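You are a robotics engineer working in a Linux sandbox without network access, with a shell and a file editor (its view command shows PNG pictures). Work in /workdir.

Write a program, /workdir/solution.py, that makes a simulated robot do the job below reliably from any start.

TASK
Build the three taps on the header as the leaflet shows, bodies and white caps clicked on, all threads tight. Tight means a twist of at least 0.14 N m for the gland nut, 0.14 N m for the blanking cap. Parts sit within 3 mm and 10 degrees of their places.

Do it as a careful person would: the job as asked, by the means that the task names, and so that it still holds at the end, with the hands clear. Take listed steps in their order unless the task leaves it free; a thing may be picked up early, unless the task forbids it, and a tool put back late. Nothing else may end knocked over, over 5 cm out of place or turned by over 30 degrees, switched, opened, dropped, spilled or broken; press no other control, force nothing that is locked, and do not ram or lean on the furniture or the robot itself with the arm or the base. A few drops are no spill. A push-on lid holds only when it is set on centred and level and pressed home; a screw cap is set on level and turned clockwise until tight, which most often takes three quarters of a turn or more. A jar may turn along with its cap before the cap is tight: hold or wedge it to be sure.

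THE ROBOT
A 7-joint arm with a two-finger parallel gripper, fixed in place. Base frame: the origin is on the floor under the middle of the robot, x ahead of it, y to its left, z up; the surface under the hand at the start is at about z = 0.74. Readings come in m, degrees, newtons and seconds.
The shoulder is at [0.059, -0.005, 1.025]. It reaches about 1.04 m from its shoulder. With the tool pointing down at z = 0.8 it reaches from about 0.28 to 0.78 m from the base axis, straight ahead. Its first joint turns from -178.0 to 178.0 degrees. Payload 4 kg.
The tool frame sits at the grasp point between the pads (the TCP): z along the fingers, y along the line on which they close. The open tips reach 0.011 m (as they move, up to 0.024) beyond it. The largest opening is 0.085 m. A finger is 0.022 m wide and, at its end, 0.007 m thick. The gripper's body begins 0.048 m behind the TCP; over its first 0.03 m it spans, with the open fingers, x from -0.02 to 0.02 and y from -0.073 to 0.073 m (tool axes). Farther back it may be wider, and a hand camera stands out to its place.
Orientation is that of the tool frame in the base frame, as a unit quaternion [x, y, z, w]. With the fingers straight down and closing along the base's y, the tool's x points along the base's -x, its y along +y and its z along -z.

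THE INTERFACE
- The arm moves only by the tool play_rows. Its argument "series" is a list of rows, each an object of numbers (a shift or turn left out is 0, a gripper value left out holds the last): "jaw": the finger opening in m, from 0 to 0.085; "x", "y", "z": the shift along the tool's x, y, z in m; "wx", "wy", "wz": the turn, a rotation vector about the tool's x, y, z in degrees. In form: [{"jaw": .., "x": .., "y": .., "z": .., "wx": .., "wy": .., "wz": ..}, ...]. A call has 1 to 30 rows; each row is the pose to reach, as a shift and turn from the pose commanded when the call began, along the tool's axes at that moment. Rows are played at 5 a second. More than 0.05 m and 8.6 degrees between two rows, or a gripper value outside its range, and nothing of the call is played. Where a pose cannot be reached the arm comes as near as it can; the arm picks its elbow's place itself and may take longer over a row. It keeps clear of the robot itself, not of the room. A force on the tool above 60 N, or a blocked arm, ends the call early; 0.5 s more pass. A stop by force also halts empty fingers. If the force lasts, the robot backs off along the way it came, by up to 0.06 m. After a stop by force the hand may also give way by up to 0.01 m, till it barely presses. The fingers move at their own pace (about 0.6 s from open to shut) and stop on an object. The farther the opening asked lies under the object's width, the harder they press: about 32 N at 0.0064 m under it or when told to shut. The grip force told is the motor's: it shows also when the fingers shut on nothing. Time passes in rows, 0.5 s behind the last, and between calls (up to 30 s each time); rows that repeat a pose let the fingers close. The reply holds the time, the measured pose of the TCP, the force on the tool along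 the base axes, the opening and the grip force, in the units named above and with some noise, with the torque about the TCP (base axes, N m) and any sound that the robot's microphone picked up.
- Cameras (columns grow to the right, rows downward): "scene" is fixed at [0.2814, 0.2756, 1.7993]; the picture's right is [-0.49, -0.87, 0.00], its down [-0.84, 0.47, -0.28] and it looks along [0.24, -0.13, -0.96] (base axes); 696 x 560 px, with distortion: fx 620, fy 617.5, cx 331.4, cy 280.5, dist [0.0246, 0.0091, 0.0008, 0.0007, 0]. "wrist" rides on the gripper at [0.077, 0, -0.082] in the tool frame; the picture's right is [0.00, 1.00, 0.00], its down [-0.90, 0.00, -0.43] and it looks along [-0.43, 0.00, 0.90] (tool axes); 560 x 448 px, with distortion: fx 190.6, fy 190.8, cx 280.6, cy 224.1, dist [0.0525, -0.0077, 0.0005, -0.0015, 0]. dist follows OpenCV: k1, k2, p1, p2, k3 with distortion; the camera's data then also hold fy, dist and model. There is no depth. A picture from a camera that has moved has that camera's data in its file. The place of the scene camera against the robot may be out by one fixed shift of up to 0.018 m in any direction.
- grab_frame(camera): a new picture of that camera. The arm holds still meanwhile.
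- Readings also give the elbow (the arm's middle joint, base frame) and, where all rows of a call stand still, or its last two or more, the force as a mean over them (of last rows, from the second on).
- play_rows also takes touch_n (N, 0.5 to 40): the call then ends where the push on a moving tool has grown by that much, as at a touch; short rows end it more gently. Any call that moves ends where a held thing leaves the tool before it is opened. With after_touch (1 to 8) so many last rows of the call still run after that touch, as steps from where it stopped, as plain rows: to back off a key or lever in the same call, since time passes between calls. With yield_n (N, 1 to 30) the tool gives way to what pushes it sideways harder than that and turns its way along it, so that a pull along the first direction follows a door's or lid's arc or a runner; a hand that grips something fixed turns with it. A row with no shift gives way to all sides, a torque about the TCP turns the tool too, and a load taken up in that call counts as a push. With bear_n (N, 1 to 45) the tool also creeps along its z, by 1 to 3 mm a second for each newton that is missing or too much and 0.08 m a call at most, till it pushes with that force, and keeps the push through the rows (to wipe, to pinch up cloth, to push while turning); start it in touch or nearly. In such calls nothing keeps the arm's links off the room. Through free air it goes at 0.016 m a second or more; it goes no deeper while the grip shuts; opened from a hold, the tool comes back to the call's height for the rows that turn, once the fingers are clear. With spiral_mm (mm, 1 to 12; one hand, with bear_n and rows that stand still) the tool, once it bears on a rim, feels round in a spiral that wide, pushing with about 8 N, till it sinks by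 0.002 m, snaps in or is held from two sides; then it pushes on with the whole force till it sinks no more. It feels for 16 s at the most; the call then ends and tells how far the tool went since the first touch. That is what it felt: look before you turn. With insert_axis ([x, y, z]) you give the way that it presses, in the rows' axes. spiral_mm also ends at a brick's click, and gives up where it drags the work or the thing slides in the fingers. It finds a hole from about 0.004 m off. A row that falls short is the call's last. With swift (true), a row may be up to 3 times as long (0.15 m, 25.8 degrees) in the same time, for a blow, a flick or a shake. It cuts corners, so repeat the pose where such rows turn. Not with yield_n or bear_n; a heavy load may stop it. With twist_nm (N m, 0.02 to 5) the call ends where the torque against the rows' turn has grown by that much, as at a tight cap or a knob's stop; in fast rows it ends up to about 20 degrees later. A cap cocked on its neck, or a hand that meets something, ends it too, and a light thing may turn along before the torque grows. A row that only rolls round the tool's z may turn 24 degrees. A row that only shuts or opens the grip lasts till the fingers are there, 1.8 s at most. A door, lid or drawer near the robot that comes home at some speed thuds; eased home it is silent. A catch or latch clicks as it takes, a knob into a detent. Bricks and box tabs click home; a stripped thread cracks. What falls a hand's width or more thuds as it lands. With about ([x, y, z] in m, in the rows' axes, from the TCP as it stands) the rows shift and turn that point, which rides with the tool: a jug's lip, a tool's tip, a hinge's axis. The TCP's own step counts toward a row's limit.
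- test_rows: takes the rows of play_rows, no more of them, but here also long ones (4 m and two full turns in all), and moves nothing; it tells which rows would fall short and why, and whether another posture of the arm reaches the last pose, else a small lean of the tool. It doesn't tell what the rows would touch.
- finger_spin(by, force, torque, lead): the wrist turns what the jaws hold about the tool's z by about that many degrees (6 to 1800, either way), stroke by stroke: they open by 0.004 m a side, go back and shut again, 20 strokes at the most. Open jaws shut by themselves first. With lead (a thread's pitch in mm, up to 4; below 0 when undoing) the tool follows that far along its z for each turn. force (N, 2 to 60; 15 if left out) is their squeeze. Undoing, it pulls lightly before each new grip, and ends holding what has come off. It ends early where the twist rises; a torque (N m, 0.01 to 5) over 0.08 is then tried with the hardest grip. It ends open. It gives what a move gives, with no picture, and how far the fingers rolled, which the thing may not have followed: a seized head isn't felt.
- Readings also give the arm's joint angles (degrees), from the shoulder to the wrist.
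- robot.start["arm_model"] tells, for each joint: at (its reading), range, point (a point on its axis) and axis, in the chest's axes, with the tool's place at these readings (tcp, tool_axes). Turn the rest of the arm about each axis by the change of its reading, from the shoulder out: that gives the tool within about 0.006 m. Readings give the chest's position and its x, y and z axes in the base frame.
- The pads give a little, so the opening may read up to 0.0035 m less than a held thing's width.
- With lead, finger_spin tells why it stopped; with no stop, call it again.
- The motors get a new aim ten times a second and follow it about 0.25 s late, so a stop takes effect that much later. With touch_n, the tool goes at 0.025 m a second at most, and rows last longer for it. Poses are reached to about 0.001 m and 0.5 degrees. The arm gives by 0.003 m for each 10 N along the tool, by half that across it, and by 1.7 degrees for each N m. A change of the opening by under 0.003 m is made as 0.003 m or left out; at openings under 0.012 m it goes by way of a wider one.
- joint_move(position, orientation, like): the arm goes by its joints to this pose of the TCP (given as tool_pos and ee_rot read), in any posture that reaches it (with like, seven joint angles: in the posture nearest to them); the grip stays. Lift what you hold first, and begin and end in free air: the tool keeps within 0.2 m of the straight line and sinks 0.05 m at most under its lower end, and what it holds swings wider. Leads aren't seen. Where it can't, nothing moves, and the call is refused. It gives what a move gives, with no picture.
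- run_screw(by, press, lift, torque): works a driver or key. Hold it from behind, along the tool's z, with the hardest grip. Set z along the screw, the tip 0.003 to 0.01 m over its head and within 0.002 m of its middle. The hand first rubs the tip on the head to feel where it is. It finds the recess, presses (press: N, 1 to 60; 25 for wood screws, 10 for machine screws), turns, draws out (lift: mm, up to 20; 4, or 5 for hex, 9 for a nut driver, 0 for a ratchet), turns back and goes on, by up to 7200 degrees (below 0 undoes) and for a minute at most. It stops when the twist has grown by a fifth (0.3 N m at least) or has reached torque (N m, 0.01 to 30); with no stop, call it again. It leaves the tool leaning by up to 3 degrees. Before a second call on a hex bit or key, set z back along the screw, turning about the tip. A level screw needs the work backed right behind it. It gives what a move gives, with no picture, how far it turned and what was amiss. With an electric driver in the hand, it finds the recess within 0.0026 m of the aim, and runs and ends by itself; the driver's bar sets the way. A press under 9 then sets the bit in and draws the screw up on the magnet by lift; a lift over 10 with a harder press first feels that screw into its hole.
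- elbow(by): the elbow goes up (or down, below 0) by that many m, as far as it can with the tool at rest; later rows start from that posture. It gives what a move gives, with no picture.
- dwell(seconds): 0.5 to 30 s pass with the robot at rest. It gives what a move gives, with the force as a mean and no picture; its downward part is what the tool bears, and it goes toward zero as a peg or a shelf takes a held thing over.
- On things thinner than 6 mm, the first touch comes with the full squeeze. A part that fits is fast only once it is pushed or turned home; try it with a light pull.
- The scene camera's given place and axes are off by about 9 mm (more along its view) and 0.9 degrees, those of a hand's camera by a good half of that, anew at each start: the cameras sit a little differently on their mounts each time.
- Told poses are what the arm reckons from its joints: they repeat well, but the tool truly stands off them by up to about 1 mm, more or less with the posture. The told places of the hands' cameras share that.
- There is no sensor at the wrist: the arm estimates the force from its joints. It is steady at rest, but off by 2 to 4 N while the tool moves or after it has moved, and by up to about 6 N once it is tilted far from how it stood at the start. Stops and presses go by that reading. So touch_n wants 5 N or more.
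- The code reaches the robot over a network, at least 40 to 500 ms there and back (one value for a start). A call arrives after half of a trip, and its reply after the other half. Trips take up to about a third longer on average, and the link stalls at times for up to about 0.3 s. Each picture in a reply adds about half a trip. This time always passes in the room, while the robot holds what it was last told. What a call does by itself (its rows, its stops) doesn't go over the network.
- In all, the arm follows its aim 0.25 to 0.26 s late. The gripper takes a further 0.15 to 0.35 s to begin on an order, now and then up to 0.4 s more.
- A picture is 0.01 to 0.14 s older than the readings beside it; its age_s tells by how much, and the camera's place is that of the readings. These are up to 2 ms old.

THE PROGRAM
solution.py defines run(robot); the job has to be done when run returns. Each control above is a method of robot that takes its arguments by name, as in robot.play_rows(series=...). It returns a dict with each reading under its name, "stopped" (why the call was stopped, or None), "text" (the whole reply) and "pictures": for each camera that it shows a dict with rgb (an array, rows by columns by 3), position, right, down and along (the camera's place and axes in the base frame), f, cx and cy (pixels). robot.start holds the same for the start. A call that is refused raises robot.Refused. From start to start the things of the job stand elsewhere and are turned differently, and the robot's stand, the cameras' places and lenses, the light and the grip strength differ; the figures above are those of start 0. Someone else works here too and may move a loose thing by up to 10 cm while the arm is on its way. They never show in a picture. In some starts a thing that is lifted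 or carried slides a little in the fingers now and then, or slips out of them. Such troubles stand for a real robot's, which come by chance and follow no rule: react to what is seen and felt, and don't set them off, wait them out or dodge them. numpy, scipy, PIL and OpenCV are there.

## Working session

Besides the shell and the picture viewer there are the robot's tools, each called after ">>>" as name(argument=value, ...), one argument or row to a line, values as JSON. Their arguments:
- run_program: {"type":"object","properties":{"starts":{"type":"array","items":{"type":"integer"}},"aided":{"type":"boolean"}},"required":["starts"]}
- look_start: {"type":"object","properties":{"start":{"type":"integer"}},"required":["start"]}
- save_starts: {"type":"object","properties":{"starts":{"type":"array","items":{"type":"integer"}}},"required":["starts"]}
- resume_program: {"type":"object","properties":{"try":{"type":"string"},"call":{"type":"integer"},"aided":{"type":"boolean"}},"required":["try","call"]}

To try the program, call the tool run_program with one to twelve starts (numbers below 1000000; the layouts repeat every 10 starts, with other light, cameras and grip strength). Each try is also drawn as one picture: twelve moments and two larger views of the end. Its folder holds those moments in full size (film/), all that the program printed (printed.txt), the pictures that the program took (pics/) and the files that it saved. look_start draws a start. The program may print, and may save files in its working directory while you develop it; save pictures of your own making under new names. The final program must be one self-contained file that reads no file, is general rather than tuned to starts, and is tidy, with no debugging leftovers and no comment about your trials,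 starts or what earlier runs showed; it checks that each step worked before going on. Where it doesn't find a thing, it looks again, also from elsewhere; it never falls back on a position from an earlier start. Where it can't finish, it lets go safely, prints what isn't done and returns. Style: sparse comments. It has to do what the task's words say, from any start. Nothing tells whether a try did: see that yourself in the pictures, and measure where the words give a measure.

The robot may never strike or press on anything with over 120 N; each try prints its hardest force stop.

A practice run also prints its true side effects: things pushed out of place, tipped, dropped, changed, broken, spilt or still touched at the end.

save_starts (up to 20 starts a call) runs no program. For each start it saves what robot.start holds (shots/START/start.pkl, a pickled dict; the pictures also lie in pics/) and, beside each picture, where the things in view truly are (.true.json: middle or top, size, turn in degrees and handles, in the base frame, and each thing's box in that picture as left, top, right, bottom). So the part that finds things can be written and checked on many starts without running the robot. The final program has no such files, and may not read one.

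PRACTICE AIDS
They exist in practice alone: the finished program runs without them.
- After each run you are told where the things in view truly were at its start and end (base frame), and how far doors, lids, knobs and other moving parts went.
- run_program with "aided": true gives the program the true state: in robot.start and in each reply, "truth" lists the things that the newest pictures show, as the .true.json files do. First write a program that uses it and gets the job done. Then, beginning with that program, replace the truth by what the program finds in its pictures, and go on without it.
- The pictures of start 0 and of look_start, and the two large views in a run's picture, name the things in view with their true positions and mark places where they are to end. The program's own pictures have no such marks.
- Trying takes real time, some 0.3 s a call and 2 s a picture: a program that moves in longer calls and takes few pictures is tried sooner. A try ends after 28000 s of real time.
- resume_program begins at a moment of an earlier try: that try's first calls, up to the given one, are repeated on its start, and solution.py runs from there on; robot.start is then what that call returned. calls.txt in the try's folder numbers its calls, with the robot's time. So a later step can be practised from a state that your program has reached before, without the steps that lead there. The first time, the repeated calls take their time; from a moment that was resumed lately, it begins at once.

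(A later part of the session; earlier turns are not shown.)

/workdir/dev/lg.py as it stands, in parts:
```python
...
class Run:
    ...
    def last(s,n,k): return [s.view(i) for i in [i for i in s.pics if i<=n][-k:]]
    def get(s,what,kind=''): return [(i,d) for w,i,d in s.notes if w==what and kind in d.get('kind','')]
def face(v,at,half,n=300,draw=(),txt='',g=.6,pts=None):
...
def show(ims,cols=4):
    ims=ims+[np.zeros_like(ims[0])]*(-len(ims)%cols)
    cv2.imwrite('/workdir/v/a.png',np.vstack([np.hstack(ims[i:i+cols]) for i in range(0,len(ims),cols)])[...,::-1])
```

```bash
cd /workdir; sed -n 1,330p src/c_job.py
```

```text
from b_arm import *  # DEV
def note(*a, **k): pass  # DEV


# ---------------------------------------------------------------- the job

@dataclass(frozen=True)
class Step:
    kind: Kind
    outlet: int
    seat: float  # height of the part's foot over the outlet's top, when home
    entry: float  # height of the top of what it goes onto
    rest: float  # how far short of home it stops, before it is let go, pushed or turned
    leeway: float  # if it stops more than this earlier, it has caught on an edge
    turn: float = 0

    @property
    def place(self):
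        return frame(OUTLETS[self.outlet] + (0, 0, self.seat), self.turn)

    def __str__(self):
        return f"{self.kind.name} on the {('HOT', 'COLD', 'RINSE', 'spare')[self.outlet]} outlet"


TIGHT = 0.14
PITCH = 2
TRAY_FLOOR, PLATE_TOP = 4, 10.5
REGRIP = 4  # the cost of setting a part down to grip it afresh
TAPS = range(3)
STEPS = ([Step(SEAL, i, -24, 0, 20, 1) for i in TAPS] + [Step(BODY, i, -16, 0, 1.5, 8, -90) for i in TAPS]
         + [Step(SPINDLE, i, 4, 34, 0, 15) for i in TAPS] + [Step(NUT, i, 23, 61, 6, 2.5) for i in TAPS]
         + [Step(HANDLES[i], i, 39, 61, 0, 6) for i in TAPS] + [Step(CAP, i, 53, 61, 2, 3) for i in TAPS]
         + [Step(BLANK, 3, -16, 0, 6, 5)])


@dataclass(eq=False)
class Part:
    kind: Kind
    pose: np.ndarray
    score: float

    @property
    def points(self):
        return moved(self.pose, self.kind.solid.points[::5])


@dataclass
class Grip:
    """A part's pose in the tool's frame, and the opening at which the pads meet it."""
    kind: Kind
    pose: np.ndarray
    width: float

    @property
    def wide(self):
        return self.width + (7 if self.kind is SEAL else 10)


def grips(kind):
    """The ways to hold a standing part, as (cost, grip). A seal is taken by its wall."""
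    for turn in range(0, 360, 90 if kind in HANDLES or kind is SPINDLE else 10):
        by_wings = kind in HANDLES and turn % 180 != 0
        for lean in (0, 5, 10, 15, 20, 25, 30, 35, 40, 45, -5, -10, -15):
            for shift in (0, -3, 3, -6, 6) if kind is CAP or kind in HANDLES else (0,):
                sin, cos = np.sin(np.radians(abs(lean))), np.cos(np.radians(lean))
                width = 50 if by_wings else kind.width
                tool = frame(yaw=turn) @ hand((shift, 0, kind.tips + 10 * cos + 11 * sin), 0, lean)
                tool = tool @ frame((0, 12.8 * (kind is SEAL), 10 - tip(width)))
                cost = abs(lean) / 12 + 0.5 * (lean != 0) + abs(shift) / 3 + 2.5 * by_wings
                yield cost, Grip(kind, inv(tool), width)


def clutter(view, at, half, but=None):
    """Points on the sharp edges round a place: tray rims, pegs and other low things."""
    points = plane(at - half, at + half, TABLE + 13, 1)
    uv = view.pixels(points)
    free = view.clear().copy()
    for block in standing(but.kind).blocks + standing(but.kind).pipes if but else []:
        corners = view.pixels(moved(but.pose, np.vstack(block)))
        cv2.fillConvexPoly(free, cv2.convexHull(np.int32(corners.round())), 0)
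    free = cv2.erode(view.sample(free, uv), np.ones((7, 7))) > 0.99
    shade = cv2.GaussianBlur(np.log(view.sample(view.rgb, uv).mean(2) + 10), (0, 0), 1)
    sharp = abs(shade - cv2.GaussianBlur(shade, (0, 0), 1.5)) * free
    labels = cv2.connectedComponents(np.uint8(sharp > 0.025))[1]
    large = np.bincount(labels.ravel(), sharp.ravel()) > 1.5
    return points[large[labels] & (labels > 0)][::5]


def least_likeness(kind):
    return 0.18 if kind is SPINDLE else 0.3


class Job:
    def __init__(self, robot):
        self.arm = Arm(robot)
        self.header = None
        self.built = HEADER
        self.done = []
        self.loose = []
        self.doubted = []
        self.missed = []
        self.grip = None
        self.tight = False

    # ------------------------------------------------------------ getting about

    def obstacles(self, near, but=None):
        y, z = np.mgrid[-700:700:15, 0:250:15].reshape(2, -1)
        back = np.c_[BENCH[1, 0] - 50 + 0.6 * z, y, TABLE + z]
        points = np.vstack([back, moved(self.header, self.built.points[::4])]
                           + [part.points for part in self.loose if part is not but])
        return points[norm(points[:, :2] - near[:2], axis=1) < 200]

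    def travel(self, goal, jaw=None):
        """Up, across and down, with the fingers and what they hold over everything on the way."""
        arm, grip = self.arm, self.grip
        top, hang = TABLE + 62, 25
        if self.header is not None:
            points = moved(self.header, self.built.points[::10])
            way = np.linspace(arm.aim[:2, 3], goal[:2, 3], 30)
            top = points[norm(points[:, None, :2] - way, axis=2).min(1) < 120, 2].max(initial=top)
        if grip:
            hang = 8 + max(hang, *(pose[2, 3] - moved(pose @ grip.pose, grip.kind.solid.points)[:, 2].min()
                                   for pose in (arm.aim, goal)))
        height = top + hang + 6
        corners = [raised(pose, height - pose[2, 3]) for pose in (arm.aim, goal) if pose[2, 3] < height - 1]
        arm.move(*corners, goal, jaw=None if grip else jaw, pace=30 if grip else 40)

    def stand_back(self):
        """Raises the hand well over the bench, with the arm in a plain posture."""
        arm, pose = self.arm, hand((480, 0, TABLE + 300), 0, 12)
        if arm.aim[2, 3] < TABLE + 240 or arm.aim[0, 3] > 600:
            with suppress(Trouble):
                arm.move(raised(arm.aim, max(TABLE + 220 - arm.aim[2, 3], 0)), pose)
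        if arm.pose[2, 3] > TABLE + 215:
            arm.unwind(pose)

    def look_down(self, at, clear=95, aside=0, unlike=()):
        """A picture of a place from above, or from a little aside and away from the cameras of other views."""
        arm = self.arm
        obstacles = self.obstacles(at)
        options = []
        for heading, lean, more in product(range(0, 360, 15), (0, 15, 30, 45), (0, 40, 85)):
            for shift in ring(aside, 0, 4 if aside else 1):
                pose = hand((0, 0, TABLE + clear + more), heading, lean)
                camera = (pose @ arm.mount)[:3, 3]
                back = (camera[2] - TABLE) * np.tan(np.radians(max(lean - 10, 0)))
                eye = moved(frame(at, heading), (-back - abs(shift[0]), shift[1], 0))[:2]
                pose[:2, 3] = eye - camera[:2]
                cost = arm.effort(pose) + abs(arm.roll(pose) - arm.roll(arm.aim)) / 200 + lean / 30 + more / 40
                options.append((cost + sum(max(60 - norm(eye - other[:2, 3]), 0) for other in unlike) / 10, pose))
        self.travel(cheapest(options, lambda pose: crowding(pose, arm.opening, obstacles, 15))[1])
        return arm.look()

    # ------------------------------------------------------------ finding things

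    def sweep(self, x=595):
        views = []
        for y in np.linspace(-430, 430, 6) * (1 if self.arm.aim[1, 3] < 0 else -1):
            self.travel(hand((x, y, TABLE + 225), 0, 12), jaw=0)
            views.append(self.arm.look())
        return views

    def seek_header(self, views):
        score, header = find_header(views)
        if score < 0.4:
            views += self.sweep(450)
            score, header = find_header(views)
        if score < 0.2:
            raise Trouble('the header is nowhere to be seen')
        return header

    def survey(self):
        """Finds the header, calibrates the camera on it, and finds the parts."""
        self.stand_back()
        views = self.sweep()
        self.header = header = self.seek_header(views)
        middle = moved(header, (34, -20, -20))
        azimuth = self.arm.azimuth(middle)
        close = []
        for roll, lean, side in ((0, 30, 0), (0, -15, 0), (100, 0, 25), (125, 0, 0), (40, 0, 0), (-45, 0, 0),
                                 (-100, 0, -25), (-125, 0, 0), (-90, -25, 0), (-90, 30, 0)):
            pose = hand((0, 0, header[2, 3] + 55), azimuth + roll, lean, side)
            camera = pose @ self.arm.mount
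            sight = 0.7 * unit(camera[:3, :3] @ (0, -0.25, 1)) + (0, 0, -0.3)
            pose[:2, 3] = (middle - camera[:3, 3] - sight * (middle[2] - camera[2, 3]) / sight[2])[:2]
            self.travel(pose)
            close.append(self.arm.look())
        self.header = calibrate(close + views, header, self.arm.mount)
        note('calibrated', job=self, views=close + views)
        if mean_support(close, HEADER, self.header) < 0.4:
            raise Trouble('the header could not be measured')
        self.take_stock(views)

    def measure_header(self):
        """Finds the header anew, in case it has been shifted."""
        for attempt in range(3):
            if attempt:
                header = self.seek_header(self.sweep())
                self.header = raised(header, self.header[2, 3] - header[2, 3])
            views = [self.look_down(moved(self.header, at), 190) for at in ((-40, -25, 0), (110, -25, 0))]
            header = fit(views, self.built, self.header, (5, 5, 0.01, 0.01, 0.01, 3), (5, 3, 2, 1.5, 1.5))
            note('header', job=self, header=header, views=views)
            if mean_support(views, self.built, header) > 0.3:
                self.header = header
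                return
        raise Trouble('the header is nowhere to be seen')

    def header_stands(self, view, step):
        header = fit([view], self.built, self.header, (3, 3, 0.01, 0.01, 0.01, 1))
        shift = moved(header, OUTLETS[step.outlet]) - moved(self.header, OUTLETS[step.outlet])
        note('stands', job=self, view=view, header=header, shift=shift)
        return mean_support([view], self.built, header) > 0.25 and norm(shift) < 2

    def floors(self, at=None):
        heights = [0, TRAY_FLOOR]
        if at is not None and (abs(moved(inv(self.header), at)[:2] - (34, -15)) < (145, 60)).all():
            heights = [PLATE_TOP]
        return self.header[2, 3] - OUTLET_HEIGHT + np.array(heights)

    def take_stock(self, views):
        """Lists the loose parts, and looks from elsewhere too if any are missing."""
        wanted = Counter(step.kind for step in STEPS if step not in self.done)
        self.list_parts(views, wanted)
        if wanted - Counter(part.kind for part in self.loose):
            self.list_parts(views + self.sweep(450), wanted)

    def list_parts(self, views, wanted):
        self.loose = []
        built = moved(self.header, self.built.points[::4])
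        built = built[built[:, 2] > self.header[2, 3] - 30]
        for kind in [BODY, SEAL, BLANK, *HANDLES, SPINDLE, NUT, CAP]:
            for score, pose in find(views, kind, self.floors()) if wanted[kind] else []:
                score *= whiteness(views, kind, pose) if kind is CAP else 1
                taken = np.vstack([built] + [part.points for part in self.loose if part.score > 0.7 * score])
                if (score > least_likeness(kind) and norm(taken[:, :2] - pose[:2, 3], axis=1).min() > 6.5
                        and all(norm((part.pose - pose)[:2, 3]) > 12 for part in self.loose)):
                    self.loose.append(Part(kind, pose, score))
        note('stock', job=self)

    def sight(self, kind):
        """A loose part of this kind, and a new picture of it from above."""
        parts = [part for part in self.loose if part.kind is kind]
        if not parts:
            raise Trouble(f'no {kind.name} is to be seen')
        part = max(parts, key=lambda part: part.score
                   - 0.15 * sum(norm(part.pose[:2, 3] - at) < 10 for at in self.doubted))
        at = part.pose[:3, 3]
        self.doubted.append(at[:2])
        view, floors = self.look_down(at, aside=50 * (kind is SPINDLE)), self.floors(at)  # brass glares from above
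        found = [settle([view], kind, part.pose, floors), locate([view], kind, at, floors),
                 *find([view], kind, floors, (at[:2] - 40, at[:2] + 40), 2)]
        note('sight', kind=kind, found=found)
        for score, pose in sorted(found, key=lambda one: -one[0]):
            if score > least_likeness(kind) and norm(pose[:2, 3] - at[:2]) < 15:
                part.pose = pose
                return part, view
        raise Trouble(f'the {kind.name} is no longer there')

    # ------------------------------------------------------------ handling

    def placing(self, step, grip, obstacles):
        """The best turn of the part on its outlet for this grip, as (cost, the tool's pose when it is home)."""
        options = []
        for turn in range(0, 360, int(step.kind.period) or 15):
            tool = self.header @ step.place @ frame(yaw=turn) @ inv(grip.pose)
            effort = min(self.arm.effort(raised(tool, step.entry - step.seat + 6)), 2 * REGRIP)
            options.append((effort + abs(wrap(bearing(tool[:, 0]) - self.heading(step))) / 300, tool))
        return cheapest(options, lambda tool: 4 * crowding(tool, grip.wide, obstacles))

    def heading(self, step):
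        """The way along the header that the camera best faces."""
        along = bearing(self.header[:, 0])
        roll = wrap(along - self.arm.azimuth(moved(self.header, OUTLETS[step.outlet])))
        return along + 180 * (abs(roll) > 125)

    def over(self, step, tips, opening):
        """The hand upright over an outlet, its fingertips that far above the foot of the seated part."""
        at = moved(self.header, OUTLETS[step.outlet] + (0, 0, step.seat + tips + tip(opening)))
        return hand(at, self.heading(step))

    def neighbours(self, step):
        axis = moved(self.header, OUTLETS[step.outlet])
        points = self.obstacles(axis)
        return points[norm(points[:, :2] - axis[:2], axis=1) > 27]

    def plan_grip(self, step, part, view):
        arm = self.arm
        obstacles = self.obstacles(part.pose[:, 3], part)
        edges = clutter(view, part.pose[:3, 3], 60, part)
        neighbours = self.neighbours(step)
        options = []
        for cost, grip in grips(part.kind):
            tool = part.pose @ inv(grip.pose)
            cost += 3 * sum(norm((tool - bad)[:3, 3]) < 4 and tool[:3, 1] @ bad[:3, 1] > 0.95 for bad in self.missed)
            options.append((cost + arm.effort(raised(tool, 25)) + abs(arm.roll(tool) - arm.roll(arm.aim)) / 400, grip))

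        def extra(grip):
            tool = part.pose @ inv(grip.pose)
            return (4 * crowding(tool, grip.wide, obstacles) + crowding(tool, grip.wide, edges, 3)
                    + min(self.placing(step, grip, neighbours)[0], REGRIP))

        cost, grip = cheapest(options, extra)
        note('plan', cost=cost, grip=grip, part=part, obstacles=edges)
        return grip

    def pick(self, step):
        arm, kind = self.arm, step.kind
        part, above = self.sight(kind)
        views = [above]
        grip = self.plan_grip(step, part, above)
        tool = part.pose @ inv(grip.pose)
        low = tool @ frame((0, 0, (kind.height - kind.tips + 8) / tool[2, 2]))
        if norm((low @ arm.mount - above.camera)[:2, 3]) < 50 or kind is SPINDLE:
            views.append(self.look_down(part.pose[:3, 3], aside=65, unlike=(above.camera, low @ arm.mount)))
        self.travel(raised(low, max(TABLE + 85 - low[2, 3], 5)), jaw=grip.wide)
        if not arm.descend(low, pace=5):
            raise Trouble('something is in the way of the hand')
        arm.move(low)
        views.append(arm.look())
        planned, floors = part.pose, self.floors(part.pose[:3, 3])
        part.pose = (locate(views, kind, planned[:3, 3], floors) if kind is BODY
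                     else settle(views, kind, planned, floors))[1]
        note('pick', part=part, score=likeness(views[-1:], kind, part.pose), views=views)
        if likeness(views[-1:], kind, part.pose) < 0.6 * least_likeness(kind) or planned[:, 0] @ part.pose[:, 0] < 0.98:
            raise Trouble(f'the {kind.name} is no longer there')
        tool = part.pose @ inv(grip.pose)
        arm.move(raised(tool, kind.height - kind.tips + 4))
        self.missed.append(tool)
        if not arm.descend(tool, pace=3):
```

```bash
cd /workdir; sed -n 331,620p src/c_job.py
```

```text
            raise Trouble('something is in the way of the fingers')
        arm.jaw(max(grip.width - 7, 0))
        if kind is SPINDLE and 1 < arm.opening - grip.width < 3:  # held across the corners of its square
            tool = frame(part.pose[:3, 3], -40 * np.sign(arm.roll(tool))) @ frame(-part.pose[:3, 3]) @ tool
            arm.jaw(grip.wide)
            arm.move(tool)
            arm.jaw(0)
        note('gripped', arm=arm)
        if abs(arm.opening - grip.width) > (1 if kind is SPINDLE else 2.5):
            raise Trouble(f'the fingers missed the {kind.name}')
        grip.pose[:3, 3] += (inv(arm.pose) @ tool)[:3, 3] * (1, 0, 1)
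        self.grip = grip
        self.loose.remove(part)
        del self.missed[-1], self.doubted[-1]
        arm.lift(20, pace=5)

    def holding(self):
        return self.grip is not None and self.arm.opening > self.grip.width - 3.5

    def set_down(self):
        """Stands the held part on a free patch of the bench, within easy reach."""
        arm, grip = self.arm, self.grip
        near = np.array([480, np.clip(arm.aim[1, 3], -300, 300), TABLE])
        self.travel(hand(near + (-90, 0, 220), 0, 10))
        view = arm.look()
        obstacles = self.obstacles(near)
        things = np.vstack([obstacles, clutter(view, near, 260)])
        spots = plane(near - (80, 160, 0), near + (100, 161, 0), TABLE, 20).reshape(-1, 3)
        seen = view.sample(view.clear(), view.pixels(spots[:, None] + ring(45, 0))).min(1) > 0
        room = norm(spots[:, None, :2] - things[:, :2], axis=2).min(1, initial=80) * seen
        options = []
        for cost, spot in zip(norm(spots - near, axis=1) / 200 - room / 10, spots):
            tools = [frame(spot, yaw) @ inv(grip.pose) for yaw in range(0, 360, 30)]
            options += [(cost + arm.effort(raised(tool, 40)) + abs(arm.roll(tool)) / 300, tool) for tool in tools]
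        tool = cheapest(options, lambda tool: 4 * crowding(tool, grip.wide, obstacles))[1]
        self.travel(raised(tool, 35))
        arm.descend(raised(tool, -6), 8, pace=3)
        self.loose.append(Part(grip.kind, tool @ grip.pose, 1))
        note('set down', arm=arm, room=room.max())
        self.release()

    def release(self):
        self.arm.jaw(self.grip.wide if self.grip else min(self.arm.opening + 10, 85))
        self.grip = None
        self.arm.lift(32)

    def let_go(self):
        if self.holding():
            self.arm.lift(20)
            self.set_down()
        else:
            self.release()

    def offer(self, step):
        """Brings the held part down on its outlet as far as it goes freely."""
        arm = self.arm
        clear = step.entry - step.seat
        for attempt in range(2):
            cost, home = self.placing(step, self.grip, self.neighbours(step))
            if cost > REGRIP:
                raise Trouble('it has to be gripped another way')
            self.travel(raised(home, clear + 16))
            if attempt or self.header_stands(arm.look(), step):
                break
            self.measure_header()
        for shift in [(0, 0, 0), (0, 0.6, 0), *ring(0.7, 0, 4), *ring(1.5, 0, 6)]:
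            if not self.holding():
                raise Trouble('it has slipped out')
            tool = frame(home[:3, :3] @ shift * (1, 1, 0)) @ home
            arm.move(raised(tool, clear + (4 if any(shift) else 12)), pace=8)
            arm.descend(raised(tool, step.rest - 5), 8, pace=2.5)
            short = arm.pose[2, 3] - home[2, 3] - step.rest
            note('touch', arm=arm, short=short, tool=tool)
            if short < step.leeway:
                return self.release()
            if short + step.rest > clear + 2.5:
                break
            arm.lift(clear + 4 - short - step.rest)
        raise Trouble('it does not go on')

    # ------------------------------------------------------------ fastening

    def inspect(self, step):
        """The pose of the part on an outlet in the frame of its seat, or None if it is not there."""
        kind = step.kind
        tool = self.over(step, step.entry - step.seat + kind.height + 4, 45)
        self.travel(tool @ frame((-35 * (kind is BODY), 0, 0)), jaw=45)
        views = [self.arm.look()]
        home = self.header @ step.place

        def score(pose):
            return likeness(views, kind, pose, kind.solid)

        pose = max((raised(home, gap) for gap in np.arange(-1, step.entry - step.seat + 2, 0.5)), key=score)
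        if kind.period > 90:
            pose = best_turn(views, kind.solid, pose, np.arange(0, kind.period, 2) - kind.period / 2)
        poses = [fit(views, kind.solid, pose, (0.1, 0.1, 2, 0.01, 0.01, 3 if kind.period > 90 else 0.01), (1.5, 1.5))]
        if kind is SEAL:
            poses += [fit(views, kind.solid, home @ frame((0, 0, 18), yaw, 22), (1.5, 1.5, 2, 8, 8, 0.01))
                      for yaw in range(0, 360, 45)]
        pose = max(poses, key=score)
        note('inspect', job=self, step=step, pose=pose, score=score(pose), offset=inv(home) @ pose)
        return inv(home) @ pose if score(pose) > (0.3 if kind.hue is None else 0.06) else None

    def press(self, step, opening, start, force):
        """Pushes the part down with the fingertips."""
        arm = self.arm
        home = self.over(step, step.kind.height, opening)
        arm.move(raised(home, start + 4), jaw=opening)
        arm.feel(raised(home, -1 - 0.8 * force), force, pace=1.5 if start < 10 else 3)
        note('click', arm=arm, short=arm.pose[2, 3] - home[2, 3])
        arm.move(raised(home, start + 12), pace=8)

    def close_on(self, tool, width):
        arm = self.arm
        arm.move(raised(tool, 25), jaw=width + 10)
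        if not arm.descend(tool):
            raise Trouble('something is in the way of the fingers')
        arm.jaw(width - 9)
        if abs(arm.opening - width) > 3:
            raise Trouble('the fingers missed it')

    def unhook(self, step, offset):
        """Lifts off a seal that hangs askew on the rim of its outlet."""
        pose = self.header @ step.place @ offset
        wall = moved(pose, ring(15.5, 4))
        at = np.r_[wall[wall[:, 2].argmax(), :2], self.header[2, 3] + 1 + tip(SEAL.width)]
        inwards = bearing(pose[:2, 3] - at[:2])
        tool = min((hand(at, inwards + turn) for turn in (-90, 90)), key=self.arm.effort)
        self.close_on(tool, SEAL.width)
        level = frame(at, inwards) @ frame((12.8, 0, -tip(SEAL.width) - 1))
        self.grip = Grip(SEAL, inv(tool) @ level, SEAL.width)
        self.let_go()

    def straighten(self, step, gap, turn):
        arm, kind = self.arm, step.kind
        tools = [self.over(step, gap + kind.tips, kind.width) @ frame(yaw=yaw)
                 for yaw in range(0, 360, 30 if kind is BODY else 180)]
        tool = min(tools, key=lambda tool: abs(arm.roll(tool) + turn / 2))
        self.close_on(tool @ frame(yaw=-turn), kind.width)
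        arm.move(tool)
        self.release()

    def screw(self, step, gap):
        """Runs the part down its thread stroke by stroke, until it has proved tight three times running."""
        arm, kind = self.arm, step.kind
        top = self.over(step, gap + kind.tips + 1, kind.width)[:3, 3]
        first, stroke = (arm.azimuth(top) + 120, 240) if kind is NUT else (self.heading(step) + 40, 80)
        self.close_on(hand(top, first), kind.width)
        turned = proofs = 0
        stiff = False

        def sunk(turn):
            return min(PITCH * turn / 360, max(gap, 0) + 0.5)

        while PITCH * turned / 360 < gap + 6:
            if stiff or proofs:
                twist = self.try_twist()
            else:
                twist = None
                poses = [arm.aim @ frame((0, 0, sunk(turned + turn) - sunk(turned)), turn)
                         for turn in range(8, stroke + 1, 8)]
                stiff = arm.play(poses, twist_nm=0.3) or PITCH * (turned + stroke) / 360 > gap + 1
                note('stroke', arm=arm, stiff=stiff)
            back = max((first - bearing(arm.aim[:, 0]) + 20) % 360 - 20, 1)
            turned += back
            if twist is not None:
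                arm.jaw(kind.width + 9)
                note('slack', arm=arm)
                stiff, proofs = False, (proofs + 1) * (twist - arm.reply['moment'][2] > 2.2 * TIGHT)
                if proofs == 3:
                    self.tight = True
                    return arm.lift(32)
            poses = [arm.aim @ frame(yaw=-turn) for turn in np.linspace(0, back, int(back / 23) + 2)]
            arm.play(poses + [hand(top - (0, 0, sunk(turned)), first)] * 4,
                     [(0, kind.width + 9), (len(poses) + 2, kind.width - 9)])
        raise Trouble('it does not get tight')

    def try_twist(self):
        """Turns on by degrees; the greatest twist felt, in N m."""
        twists = []
        while len(twists) < 11 and max(twists, default=0) < 0.5:
            self.arm.play([self.arm.aim @ frame(yaw=turn) for turn in (2, 4, 4)])
            twists.append(self.arm.reply['moment'][2])
        note('twists', twists=twists)
        return max(twists)

    def secure(self, step):
        """Pushes or screws a part home; False if it is not on its outlet."""
        kind = step.kind
        for attempt in range(5):
            offset = self.inspect(step)
            if offset is None:
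                return False
            gap, turn, tilt = offset[2, 3], bearing(offset[:, 0]), np.degrees(np.arcsin(norm(offset[:2, 2])))
            if kind is SEAL and gap > 2.5 and tilt > (10 if attempt else 21):
                self.unhook(step, offset)
                return False
            if kind is SEAL and gap > 2.5:
                self.press(step, 29.5, 24, 7)
            elif kind.period > 90 and abs(turn) > 5:
                self.straighten(step, gap, turn)
            elif kind in (BODY, CAP) and 'snap' not in self.arm.heard:
                self.press(step, 0, max(gap + 2, 4), min(28 + 6 * attempt, 40))
            elif kind in (NUT, BLANK) and (gap > 2 or not self.tight):
                self.screw(step, gap)
            elif gap > (5 if kind is SPINDLE else 2.5):
                self.press(step, 14 * (kind in HANDLES), max(gap + 2, 8), 8)
            else:
                return True
        raise Trouble('it does not go home')

    # ------------------------------------------------------------ the whole job

    def regroup(self):
        self.let_go()
        self.stand_back()
        self.measure_header()
        self.take_stock(self.sweep())

    def complete(self, step):
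        offered = False
        for attempt in range(8):
            try:
                if attempt:
                    offered = offered and not self.holding()
                    self.regroup()
                if not offered:
                    self.pick(step)
                    if self.placing(step, self.grip, self.neighbours(step))[0] > REGRIP:
                        self.set_down()
                        self.pick(step)
                    offered, self.tight, self.arm.heard = True, False, ''
                    self.offer(step)
                if self.secure(step):
                    return
                offered = False
                print(f'{step}: it is not on the outlet')
            except Trouble as trouble:
                print(f'{step}: {trouble}')
                note('trouble', job=self)
        raise Trouble(f'the {step} could not be fitted')

    def work(self):
        try:
            self.survey()
        except Trouble as trouble:
            print(f'Looking again: {trouble}')
            self.arm.mount = MOUNT.copy()
            self.survey()
        for step in STEPS:
            note('step', step=step, arm=self.arm)
            self.complete(step)
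            self.done.append(step)
            self.built = self.built.joined(step.kind.solid, step.place)
            if step.outlet == 2:
                self.measure_header()
        for step in STEPS:
            if step.kind in HANDLES:  # the handles alone can still be turned by a touch
                self.done.remove(step)
                if self.secure(step):
                    self.done.append(step)

    def withdraw(self):
        for _ in range(2):
            with suppress(Trouble):
                if self.grip or self.arm.reply['grasp_force'] > 5:
                    self.let_go()
        with suppress(Trouble):
            if self.holding():
                self.arm.descend(raised(self.arm.aim, TABLE + 15 - self.arm.aim[2, 3]))
                self.release()
        self.stand_back()


def run(robot):
    job = Job(robot)
    try:
        job.work()
    except Trouble as trouble:
        print(f'Stopped: {trouble}')
    job.withdraw()
    undone = [str(step) for step in STEPS if step not in job.done]
    print('Not done: ' + '; '.join(undone) if undone else 'The three taps are built and the spare outlet is capped.')
```

```bash
cd /workdir/dev; for f in lg.py sm st ed.py x3.py x4.py d41.py d42.py t5.py; do echo "--- $f"; cat $f | cut -c1-400; done
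```

```text
--- lg.py
import sys,time,glob,pickle; sys.path.insert(0,'/workdir/src')
from c_job import *
from vw import grid,bright
np.set_printoptions(precision=1,suppress=True,linewidth=200)
def six(T): return np.r_[T[:3, 3], Rotation.from_matrix(T[:3, :3]).as_rotvec(degrees=True)]
KINDS={k.name:k for k in [SEAL,BODY,SPINDLE,NUT,CAP,BLANK]+HANDLES}
def P(o):
    T=frame(1000*np.array(o['tool_pos'])); T[:3,:3]=Rotation.from_quat(o['ee_rot']).as_matrix(); return T
class Run:
    def __init__(s,n,st='*'):
        s.dir=glob.glob(f'/workdir/runs/{int(n):03d}_start{st}')[0]
        s.log,s.notes=pickle.load(open(glob.glob(s.dir+'/**/log.pkl',recursive=True)[0],'rb'))
        c=[d for w,i,d in s.notes if w=='calibrated']
        s.mount=c[0]['mount'] if c else frame((77, 0, -82), pitch=-25.475) @ frame(yaw=90); s.header=c[0]['header'] if c else None
        s.pics=[i+1 for i,l in enumerate(s.log) if l[0]=='grab_frame']
    def view(s,n):
        pic=dict(s.log[n-1][2]['pictures']['wrist']); pic['rgb']=cv2.imdecode(pic['rgb'],1)
        o=[l[2] for l in s.log[:n] if l[2].get('tool_pos') is not None][-1]
        v=View(pic,P(o),o['opening']*1000,s.mount); v.truth=s.log[n-1][2].get('truth'); v.n=n; return v
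    def last(s,n,k): return [s.view(i) for i in [i for i in s.pics if i<=n][-k:]]
    def get(s,what,kind=''): return [(i,d) for w,i,d in s.notes if w==what and kind in d.get('kind','')]
def face(v,at,half,n=300,draw=(),txt='',g=.6,pts=None):
    at=np.array(at,float); c=v.camera[:3,3]; d=unit(at-c); r=unit(-v.camera[:3,0]+d*(v.camera[:3,0]@d)); dn=np.cross(d,r)
    q=(np.arange(n)-(n-1)/2)/n*2*half
    uv=v.pixels(at+q[None,:,None]*r+q[:,None,None]*dn); im=bright(np.clip(v.sample(v.rgb,uv,cv2.INTER_CUBIC),0,999),g).copy()
    def dots(X,col):
        X=X-c; X=X*(((at-c)@d)/(X@d))[:,None]+c-at
        for u in np.c_[X@r,X@dn]/(2*half)*n+(n-1)/2: cv2.circle(im,tuple(int(a) for a in np.clip(u*16,-1e6,1e6)),6,col,-1,cv2.LINE_AA,4)
    for (so,po),col in zip(draw,[(255,0,255),(0,255,255),(255,255,0)]): dots(moved(po,v.outline(so,po)[0]),col)
    if pts is not None: dots(pts,(255,0,0))
    cv2.putText(im,f'{v.n} {txt}',(3,12),0,.42,(0,255,0)); return im
def calls(r,a,b):
    for i in range(a,b+1):
        n,k,o=r.log[i-1]
        if o.get('tool_pos') is None: print(i,n); continue
        T=P(o); print(i,n,len(k.get('series',[])),{x:y for x,y in k.items() if x in('touch_n','twist_nm')},T[:3,3],'psi %.0f'%bearing(T[:,0]),'op %.1f'%(o['opening']*1000),o['grasp_force'],o['contact_force'],o['moment'][2],(o.get('stopped') or '')[:40])
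def show(ims,cols=4):
    ims=ims+[np.zeros_like(ims[0])]*(-len(ims)%cols)
    cv2.imwrite('/workdir/v/a.png',np.vstack([np.hstack(ims[i:i+cols]) for i in range(0,len(ims),cols)])[...,::-1])
--- sm
#!/bin/sh
for d in /workdir/runs/$1_*; do echo "#### $d"; grep -v '^$' $d/printed.txt | awk '/calibrated/{print;next} /^  step/{last=$0;next} /^[^ ]|STOP|^  File|Error|set down|heard: [^s]/{if(last!=""){print last; last=""} print} END{print "LAST", last}' | cut -c1-${2:-200}; done
--- st
#!/bin/sh
# st run start 'step text' [lines]
grep -v '^$' /workdir/runs/$1_start$2/printed.txt | sed -n "/step =.*$3/,\$p" | head -${4:-20} | cut -c1-${5:-190}
--- ed.py
class Ed:
    def __init__(s,f): s.f='/workdir/src/'+f; s.s=open(s.f).read()
    def rep(s,a,b):
        assert s.s.count(a)==1,(s.s.count(a),a)
        s.s=s.s.replace(a,b); open(s.f,'w').write(s.s)
    def between(s,a,z,b):
        assert s.s.count(a)==1,(s.s.count(a),a)
        i=s.s.index(a); j=s.s.index(z,i) if z else len(s.s)
        s.s=s.s[:i]+b+s.s[j:]; open(s.f,'w').write(s.s)
--- x3.py

import random
def _run(robot):
    job = Job(robot); arm = job.arm
    job.survey()
    rnd = random.Random(int(1e4 * robot.start['tool_pos'][0]))
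    for step in STEPS[3:]:
        try:
            job.pick(step)
            at = arm.aim[:3, 3]
            goal = np.array([rnd.uniform(360, 460), rnd.uniform(-450, 450), rnd.uniform(850, 915)])
            tool = frame(goal - at) @ arm.aim
            start = raised(arm.aim, goal[2] - at[2])
            way = unit(goal - start[:3, 3])
            poses = arm.path([start, frame(40 * way) @ tool], 30)
            arm.play(poses + poses[-1:] * 3, [(max(len(poses) - 4, 0), job.grip.width + 4)])
            job.grip = None
            arm.lift(30)
            print('dropped', step.kind.name, goal)
        except Trouble as t:
            print(step, t)
            with suppress(Trouble): job.release(); job.stand_back(); job.loose = [p for p in job.loose if not any(norm(p.pose[:2,3] - d) < 10 for d in job.doubted)]
    job.stand_back()
    print('final', len(LOG))
    job.sweep(); job.sweep(450); job.sweep(350)
--- x4.py

def _run(robot):
    import os
    job = Job(robot); arm = job.arm
    job.header, arm.mount, spots = DATA
    arm.jaw(0)
    for at in spots:
        at = np.r_[at, 745.0]
        try:
            a = job.look_down(at, 110); b = job.look_down(at, 110, 65, (a.camera,)); c = job.look_down(at, 110, 65, (a.camera, b.camera))
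            NOTES.append(('three', len(LOG), dict(at=at)))
        except Trouble as t: print(at, t)
    NOTES.append(('calibrated', 0, dict(mount=arm.mount, header=job.header)))
--- d41.py

DATA = np.array([[0.00042133143475064374, 0.9999999112397213, -6.09103547809116e-07, 589.6462571913056], [-0.9999999111982758, 0.000421331440290978, 9.12455066842489e-06, 201.55997913149673], [9.12480649300232e-06, 6.052590336950885e-07, 0.9999999999581856, 809.4780111848766], [0.0, 0.0, 0.0, 1.0]]), np.array([[-0.004902935681151461, -0.9013374754436254, -0.4330897327143865, 78.83920161624197], [0
--- d42.py

DATA = np.array([[-0.0011791311052687442, 0.9999993048185875, -3.489806581421461e-06, 590.358478389079], [-0.9999993048246365, -0.0011791311042668327, 2.891401190533678e-07, 1.215534524356445], [2.8502497856050214e-07, 3.490145089502057e-06, 0.9999999999938692, 809.8900405872942], [0.0, 0.0, 0.0, 1.0]]), np.array([[-0.00264903632358294, -0.9034613630873453, -0.42866134420415436, 75.65379133520723]
--- t5.py
from lg import *
import collections
D=collections.defaultdict(list); ims=[]
for s in [31,33,*range(40,50)]:
    r=Run(19,s)
    for i,d in r.get('stands'):
        v=r.view(i); k=KINDS[d['kind']]
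        p=fit([v],k.solid,d['pose'],(.5,.5,.5,.01,.01,1 if k.period>90 else .01),(1.5,1.5))
        sc=mean_support([v],k.solid,p)
        D[k.name.replace('red ','').replace('blue ','').replace('orange ','')].append((sc,s,i))
        if k is CAP and sc<.3: ims.append(face(v,moved(p,(0,0,7)),22,260,[(k.solid,p)],f'{s} {sc:.2f}'))
for k,L in D.items(): print(k,len(L),' '.join(f'{a:.2f}/{s}#{i}' for a,s,i in sorted(L)[:8]))
show(ims[:12],6)
```

View /workdir/start0/pics/000_scene.png

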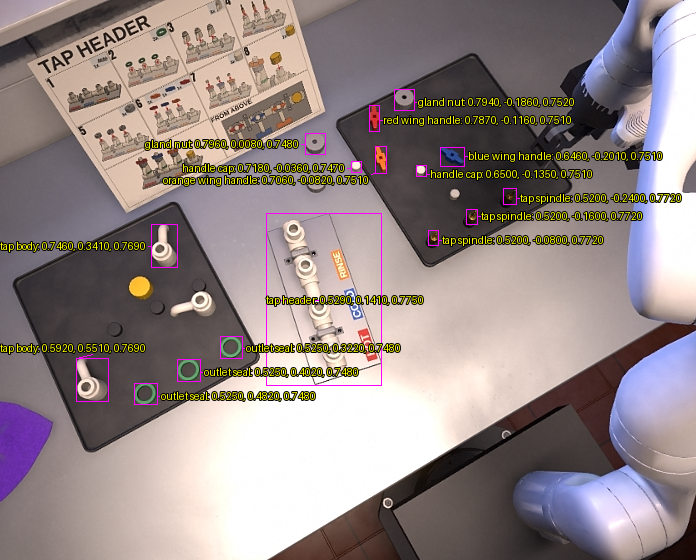

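```bash
cd /workdir; ls runs | tr '\n' ' '; ls runs/020_start41 runs/021_start41; cat dev/vw.py; cut -c1-100 runs/021_start41/printed.txt | grep -v '^$' | head -30
```

```text
002_start5 003_start1 004_start1 005_start1 006_start1 007_start1 008_start1 009_start1 010_start1 011_start1 012_start20 012_start21 012_start22 012_start23 012_start24 012_start25 012_start26 012_start27 012_start28 012_start29 013_start24 014_start30 014_start31 014_start32 014_start33 014_start35 014_start36 015_start30 015_start31 015_start32 015_start33 015_start34 015_start35 015_start36 015_start37 015_start38 015_start39 016_start31 017_start31 018_start38 019_start31 019_start33 019_start40 019_start41 019_start42 019_start43 019_start44 019_start45 019_start46 019_start47 019_start48 019_start49 020_start41 020_start42 020_start43 020_start44 021_start41 runs/020_start41:
calls.txt
film
film.png
log.pkl
pics
printed.txt
solution.py

runs/021_start41:
calls.txt
film
film.png
log.pkl
pics
printed.txt
solution.py
import pickle,numpy as np,cv2,sys,glob
def load(n):
    d=glob.glob(f'/workdir/runs/{int(n):03d}_*')[0]
    f=glob.glob(d+'/**/log.pkl',recursive=True)[0]
    return pickle.load(open(f,'rb'))
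def grid(ims,n,fn='/workdir/v/a.png',s=1):
    h=max(i.shape[0] for i in ims);w=max(i.shape[1] for i in ims)
    ims=[np.pad(i,((0,h-i.shape[0]),(0,w-i.shape[1]),(0,0))) for i in ims]
    while len(ims)%n: ims.append(ims[0]*0)
    g=np.vstack([np.hstack(ims[i:i+n]) for i in range(0,len(ims),n)])
    if s!=1: g=cv2.resize(g,None,fx=s,fy=s,interpolation=cv2.INTER_CUBIC if s>1 else cv2.INTER_AREA)
    cv2.imwrite(fn,g[...,::-1])
from scipy.spatial.transform import Rotation as Rot
class V:
    def __init__(s,pic,fix=np.zeros(6)):
        s.pic=pic; s.rgb=pic['rgb']
        R=np.array([pic['right'],pic['down'],pic['along']]).T
        u,_,vt=np.linalg.svd(R); s.R0=u@vt; s.t0=np.array(pic['position'],float)
        s.K=np.array([[pic['f'],0,pic['cx']],[0,pic['fy'],pic['cy']],[0,0,1.]]); s.d=np.array(pic['dist'],float)
        s.setfix(fix)
    def setfix(s,fix):
        s.R=s.R0@Rot.from_rotvec(fix[3:6]).as_matrix(); s.t=s.t0+s.R0@fix[:3]
    def proj(s,P):
        c=(np.asarray(P)-s.t)@s.R; z=np.maximum(c[...,2],1e-4); x=c[...,0]/z;y=c[...,1]/z
        r2=np.minimum(x*x+y*y,5);k1,k2,p1,p2,k3=s.d; g=1+r2*(k1+r2*(k2+r2*k3))
        return np.stack([s.K[0,0]*(x*g+2*p1*x*y+p2*(r2+2*x*x))+s.K[0,2],s.K[1,1]*(y*g+p1*(r2+2*y*y)+2*p2*x*y)+s.K[1,2]],-1)
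    def ray(s,uv):
        n=cv2.undistortPointsIter(np.asarray(uv,float).reshape(-1,1,2),s.K,s.d,None,None,(3,30,1e-6))[:,0]
        d=np.c_[n,np.ones(len(n))]@s.R.T
        return d/np.linalg.norm(d,axis=1)[:,None]
    def face(s,P,half,n=400):
        P=np.array(P,float); d=P-s.t; d/=np.linalg.norm(d)
        r=np.cross(d,[0,0,1]) if abs(d[2])<.97 else s.R[:,0]-d*(s.R[:,0]@d)
        r/=np.linalg.norm(r); dn=np.cross(d,r)
        g=(np.arange(n)-(n-1)/2)/n*2*half
        Q=P+g[None,:,None]*r+g[:,None,None]*dn
        uv=s.proj(Q).astype(np.float32)
        im=cv2.remap(s.rgb,uv[...,0],uv[...,1],cv2.INTER_CUBIC)
        def to(X):
            X=np.asarray(X)-s.t; X=X*(((P-s.t)@d)/(X@d))[...,None]+s.t-P
            return np.stack([X@r,X@dn],-1)/(2*half)*n+(n-1)/2
        return im,to
def bright(im,g=0.7):
    m=np.percentile(im,99.7); return (255*np.clip(im/m,0,1)**g).astype(np.uint8)
def VB(pic,fix=np.zeros(6)):
    v=V(pic); v.t0=v.t0-[.0007,.00161,.0006]; v.R0=Rot.from_rotvec([.054,.114,-.091],degrees=True).as_matrix()@v.R0; v.setfix(fix); return v
def ortho(v,c,z,hx,hy,res):
    X=c[0]-np.arange(-hx,hx,res);Y=c[1]-np.arange(-hy,hy,res)
    Q=np.stack(np.broadcast_arrays(X[:,None],Y[None,:],z),-1)
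    uv=v.proj(Q).astype(np.float32)
    return cv2.remap(v.rgb,uv[...,0],uv[...,1],cv2.INTER_CUBIC)
def hand(L,idx=None,n=7,box=(170,340,195,365),s=1.7,fn='/workdir/v/a.png'):
    ims=[]
    for i,p in enumerate(L):
        if idx is not None and i not in idx: continue
        im=cv2.resize(bright(p['rgb'][box[0]:box[1],box[2]:box[3]])[::-1,::-1].copy(),None,fx=s,fy=s,interpolation=cv2.INTER_CUBIC); cv2.putText(im,f"{i} {p['tag']}",(3,15),0,.5,(255,255,0)); ims.append(im)
    grid(ims,n,fn)
def loads(n,s):
    return pickle.load(open(glob.glob(f'/workdir/runs/{int(n):03d}_start{s}/**/log.pkl',recursive=True)[0],'rb'))
```

```bash
cd /workdir/dev; cat > u1.py <<'E'
from lg import *
r=Run(int(sys.argv[1]))
ims=[]
for i,d in r.get('three'):
    V=r.last(i,3); at=d['at']
    T=[t for v in V for t in (v.truth or []) if norm(np.array(t['centre'][:2])*1000-at[:2])<30]
    print(i,at,T[0] if T else None)
    ims+=[face(v,at+(0,0,8),45,200) for v in V]
show(ims,9)
E
python u1.py 21 | cut -c1-330
```

```text
8 [ 466.2 -271.8  745. ] {'name': 'tap spindle', 'centre': [0.468, -0.275, 0.747], 'size': [0.014, 0.014, 0.057], 'yaw': 14.0, 'tilt': 90, 'foot_top_z': [0.738, 0.757]}
14 [ 393.4 -216.   745. ] {'name': 'tap spindle', 'centre': [0.39, -0.214, 0.747], 'size': [0.014, 0.014, 0.057], 'yaw': 77.0, 'tilt': 90, 'foot_top_z': [0.737, 0.757]}
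20 [ 356.  -378.6  745. ] {'name': 'tap spindle', 'centre': [0.355, -0.38, 0.747], 'size': [0.014, 0.014, 0.057], 'yaw': -63.0, 'tilt': 90, 'foot_top_z': [0.738, 0.757]}
26 [ 356. -265.  745.] None
32 [422.    2.2 745. ] {'name': 'red wing handle', 'centre': [0.423, 0.003, 0.747], 'size': [0.05, 0.017, 0.014], 'yaw': 67.0, 'tilt': 0, 'foot_top_z': [0.74, 0.754]}
38 [409.   44.4 745. ] {'name': 'blue wing handle', 'centre': [0.409, 0.044, 0.749], 'size': [0.05, 0.017, 0.014], 'yaw': -160.0, 'tilt': 90, 'foot_top_z': [0.74, 0.757]}
44 [369.6 100.2 745. ] None
50 [466.8 287.2 745. ] None
56 [440.3 306.9 745. ] {'name': 'handle cap', 'centre': [0.44, 0.308, 0.747], 'size': [0.017, 0.017, 0.014], 'yaw': 26.0, 'tilt': 0, 'foot_top_z': [0.74, 0.754]}
62 [390.  322.5 745. ] None
68 [367.6 394.6 745. ] {'name': 'gland nut', 'centre': [0.366, 0.395, 0.748], 'size': [0.035, 0.037, 0.016], 'yaw': -86.0, 'tilt': 180, 'foot_top_z': [0.74, 0.756]}
74 [456.  410.2 745. ] {'name': 'orange wing handle', 'centre': [0.455, 0.411, 0.747], 'size': [0.05, 0.017, 0.014], 'yaw': 141.0, 'tilt': 0, 'foot_top_z': [0.74, 0.754]}
80 [701. 173. 745.] {'name': 'tap body', 'centre': [0.701, 0.173, 0.759], 'size': [0.035, 0.077, 0.05], 'yaw': 156.0, 'tilt': 153, 'foot_top_z': [0.717, 0.8]}
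86 [550.  98. 745.] {'name': 'handle cap', 'centre': [0.55, 0.098, 0.757], 'size': [0.017, 0.017, 0.014], 'yaw': 81.0, 'tilt': 180, 'foot_top_z': [0.75, 0.764]}
```

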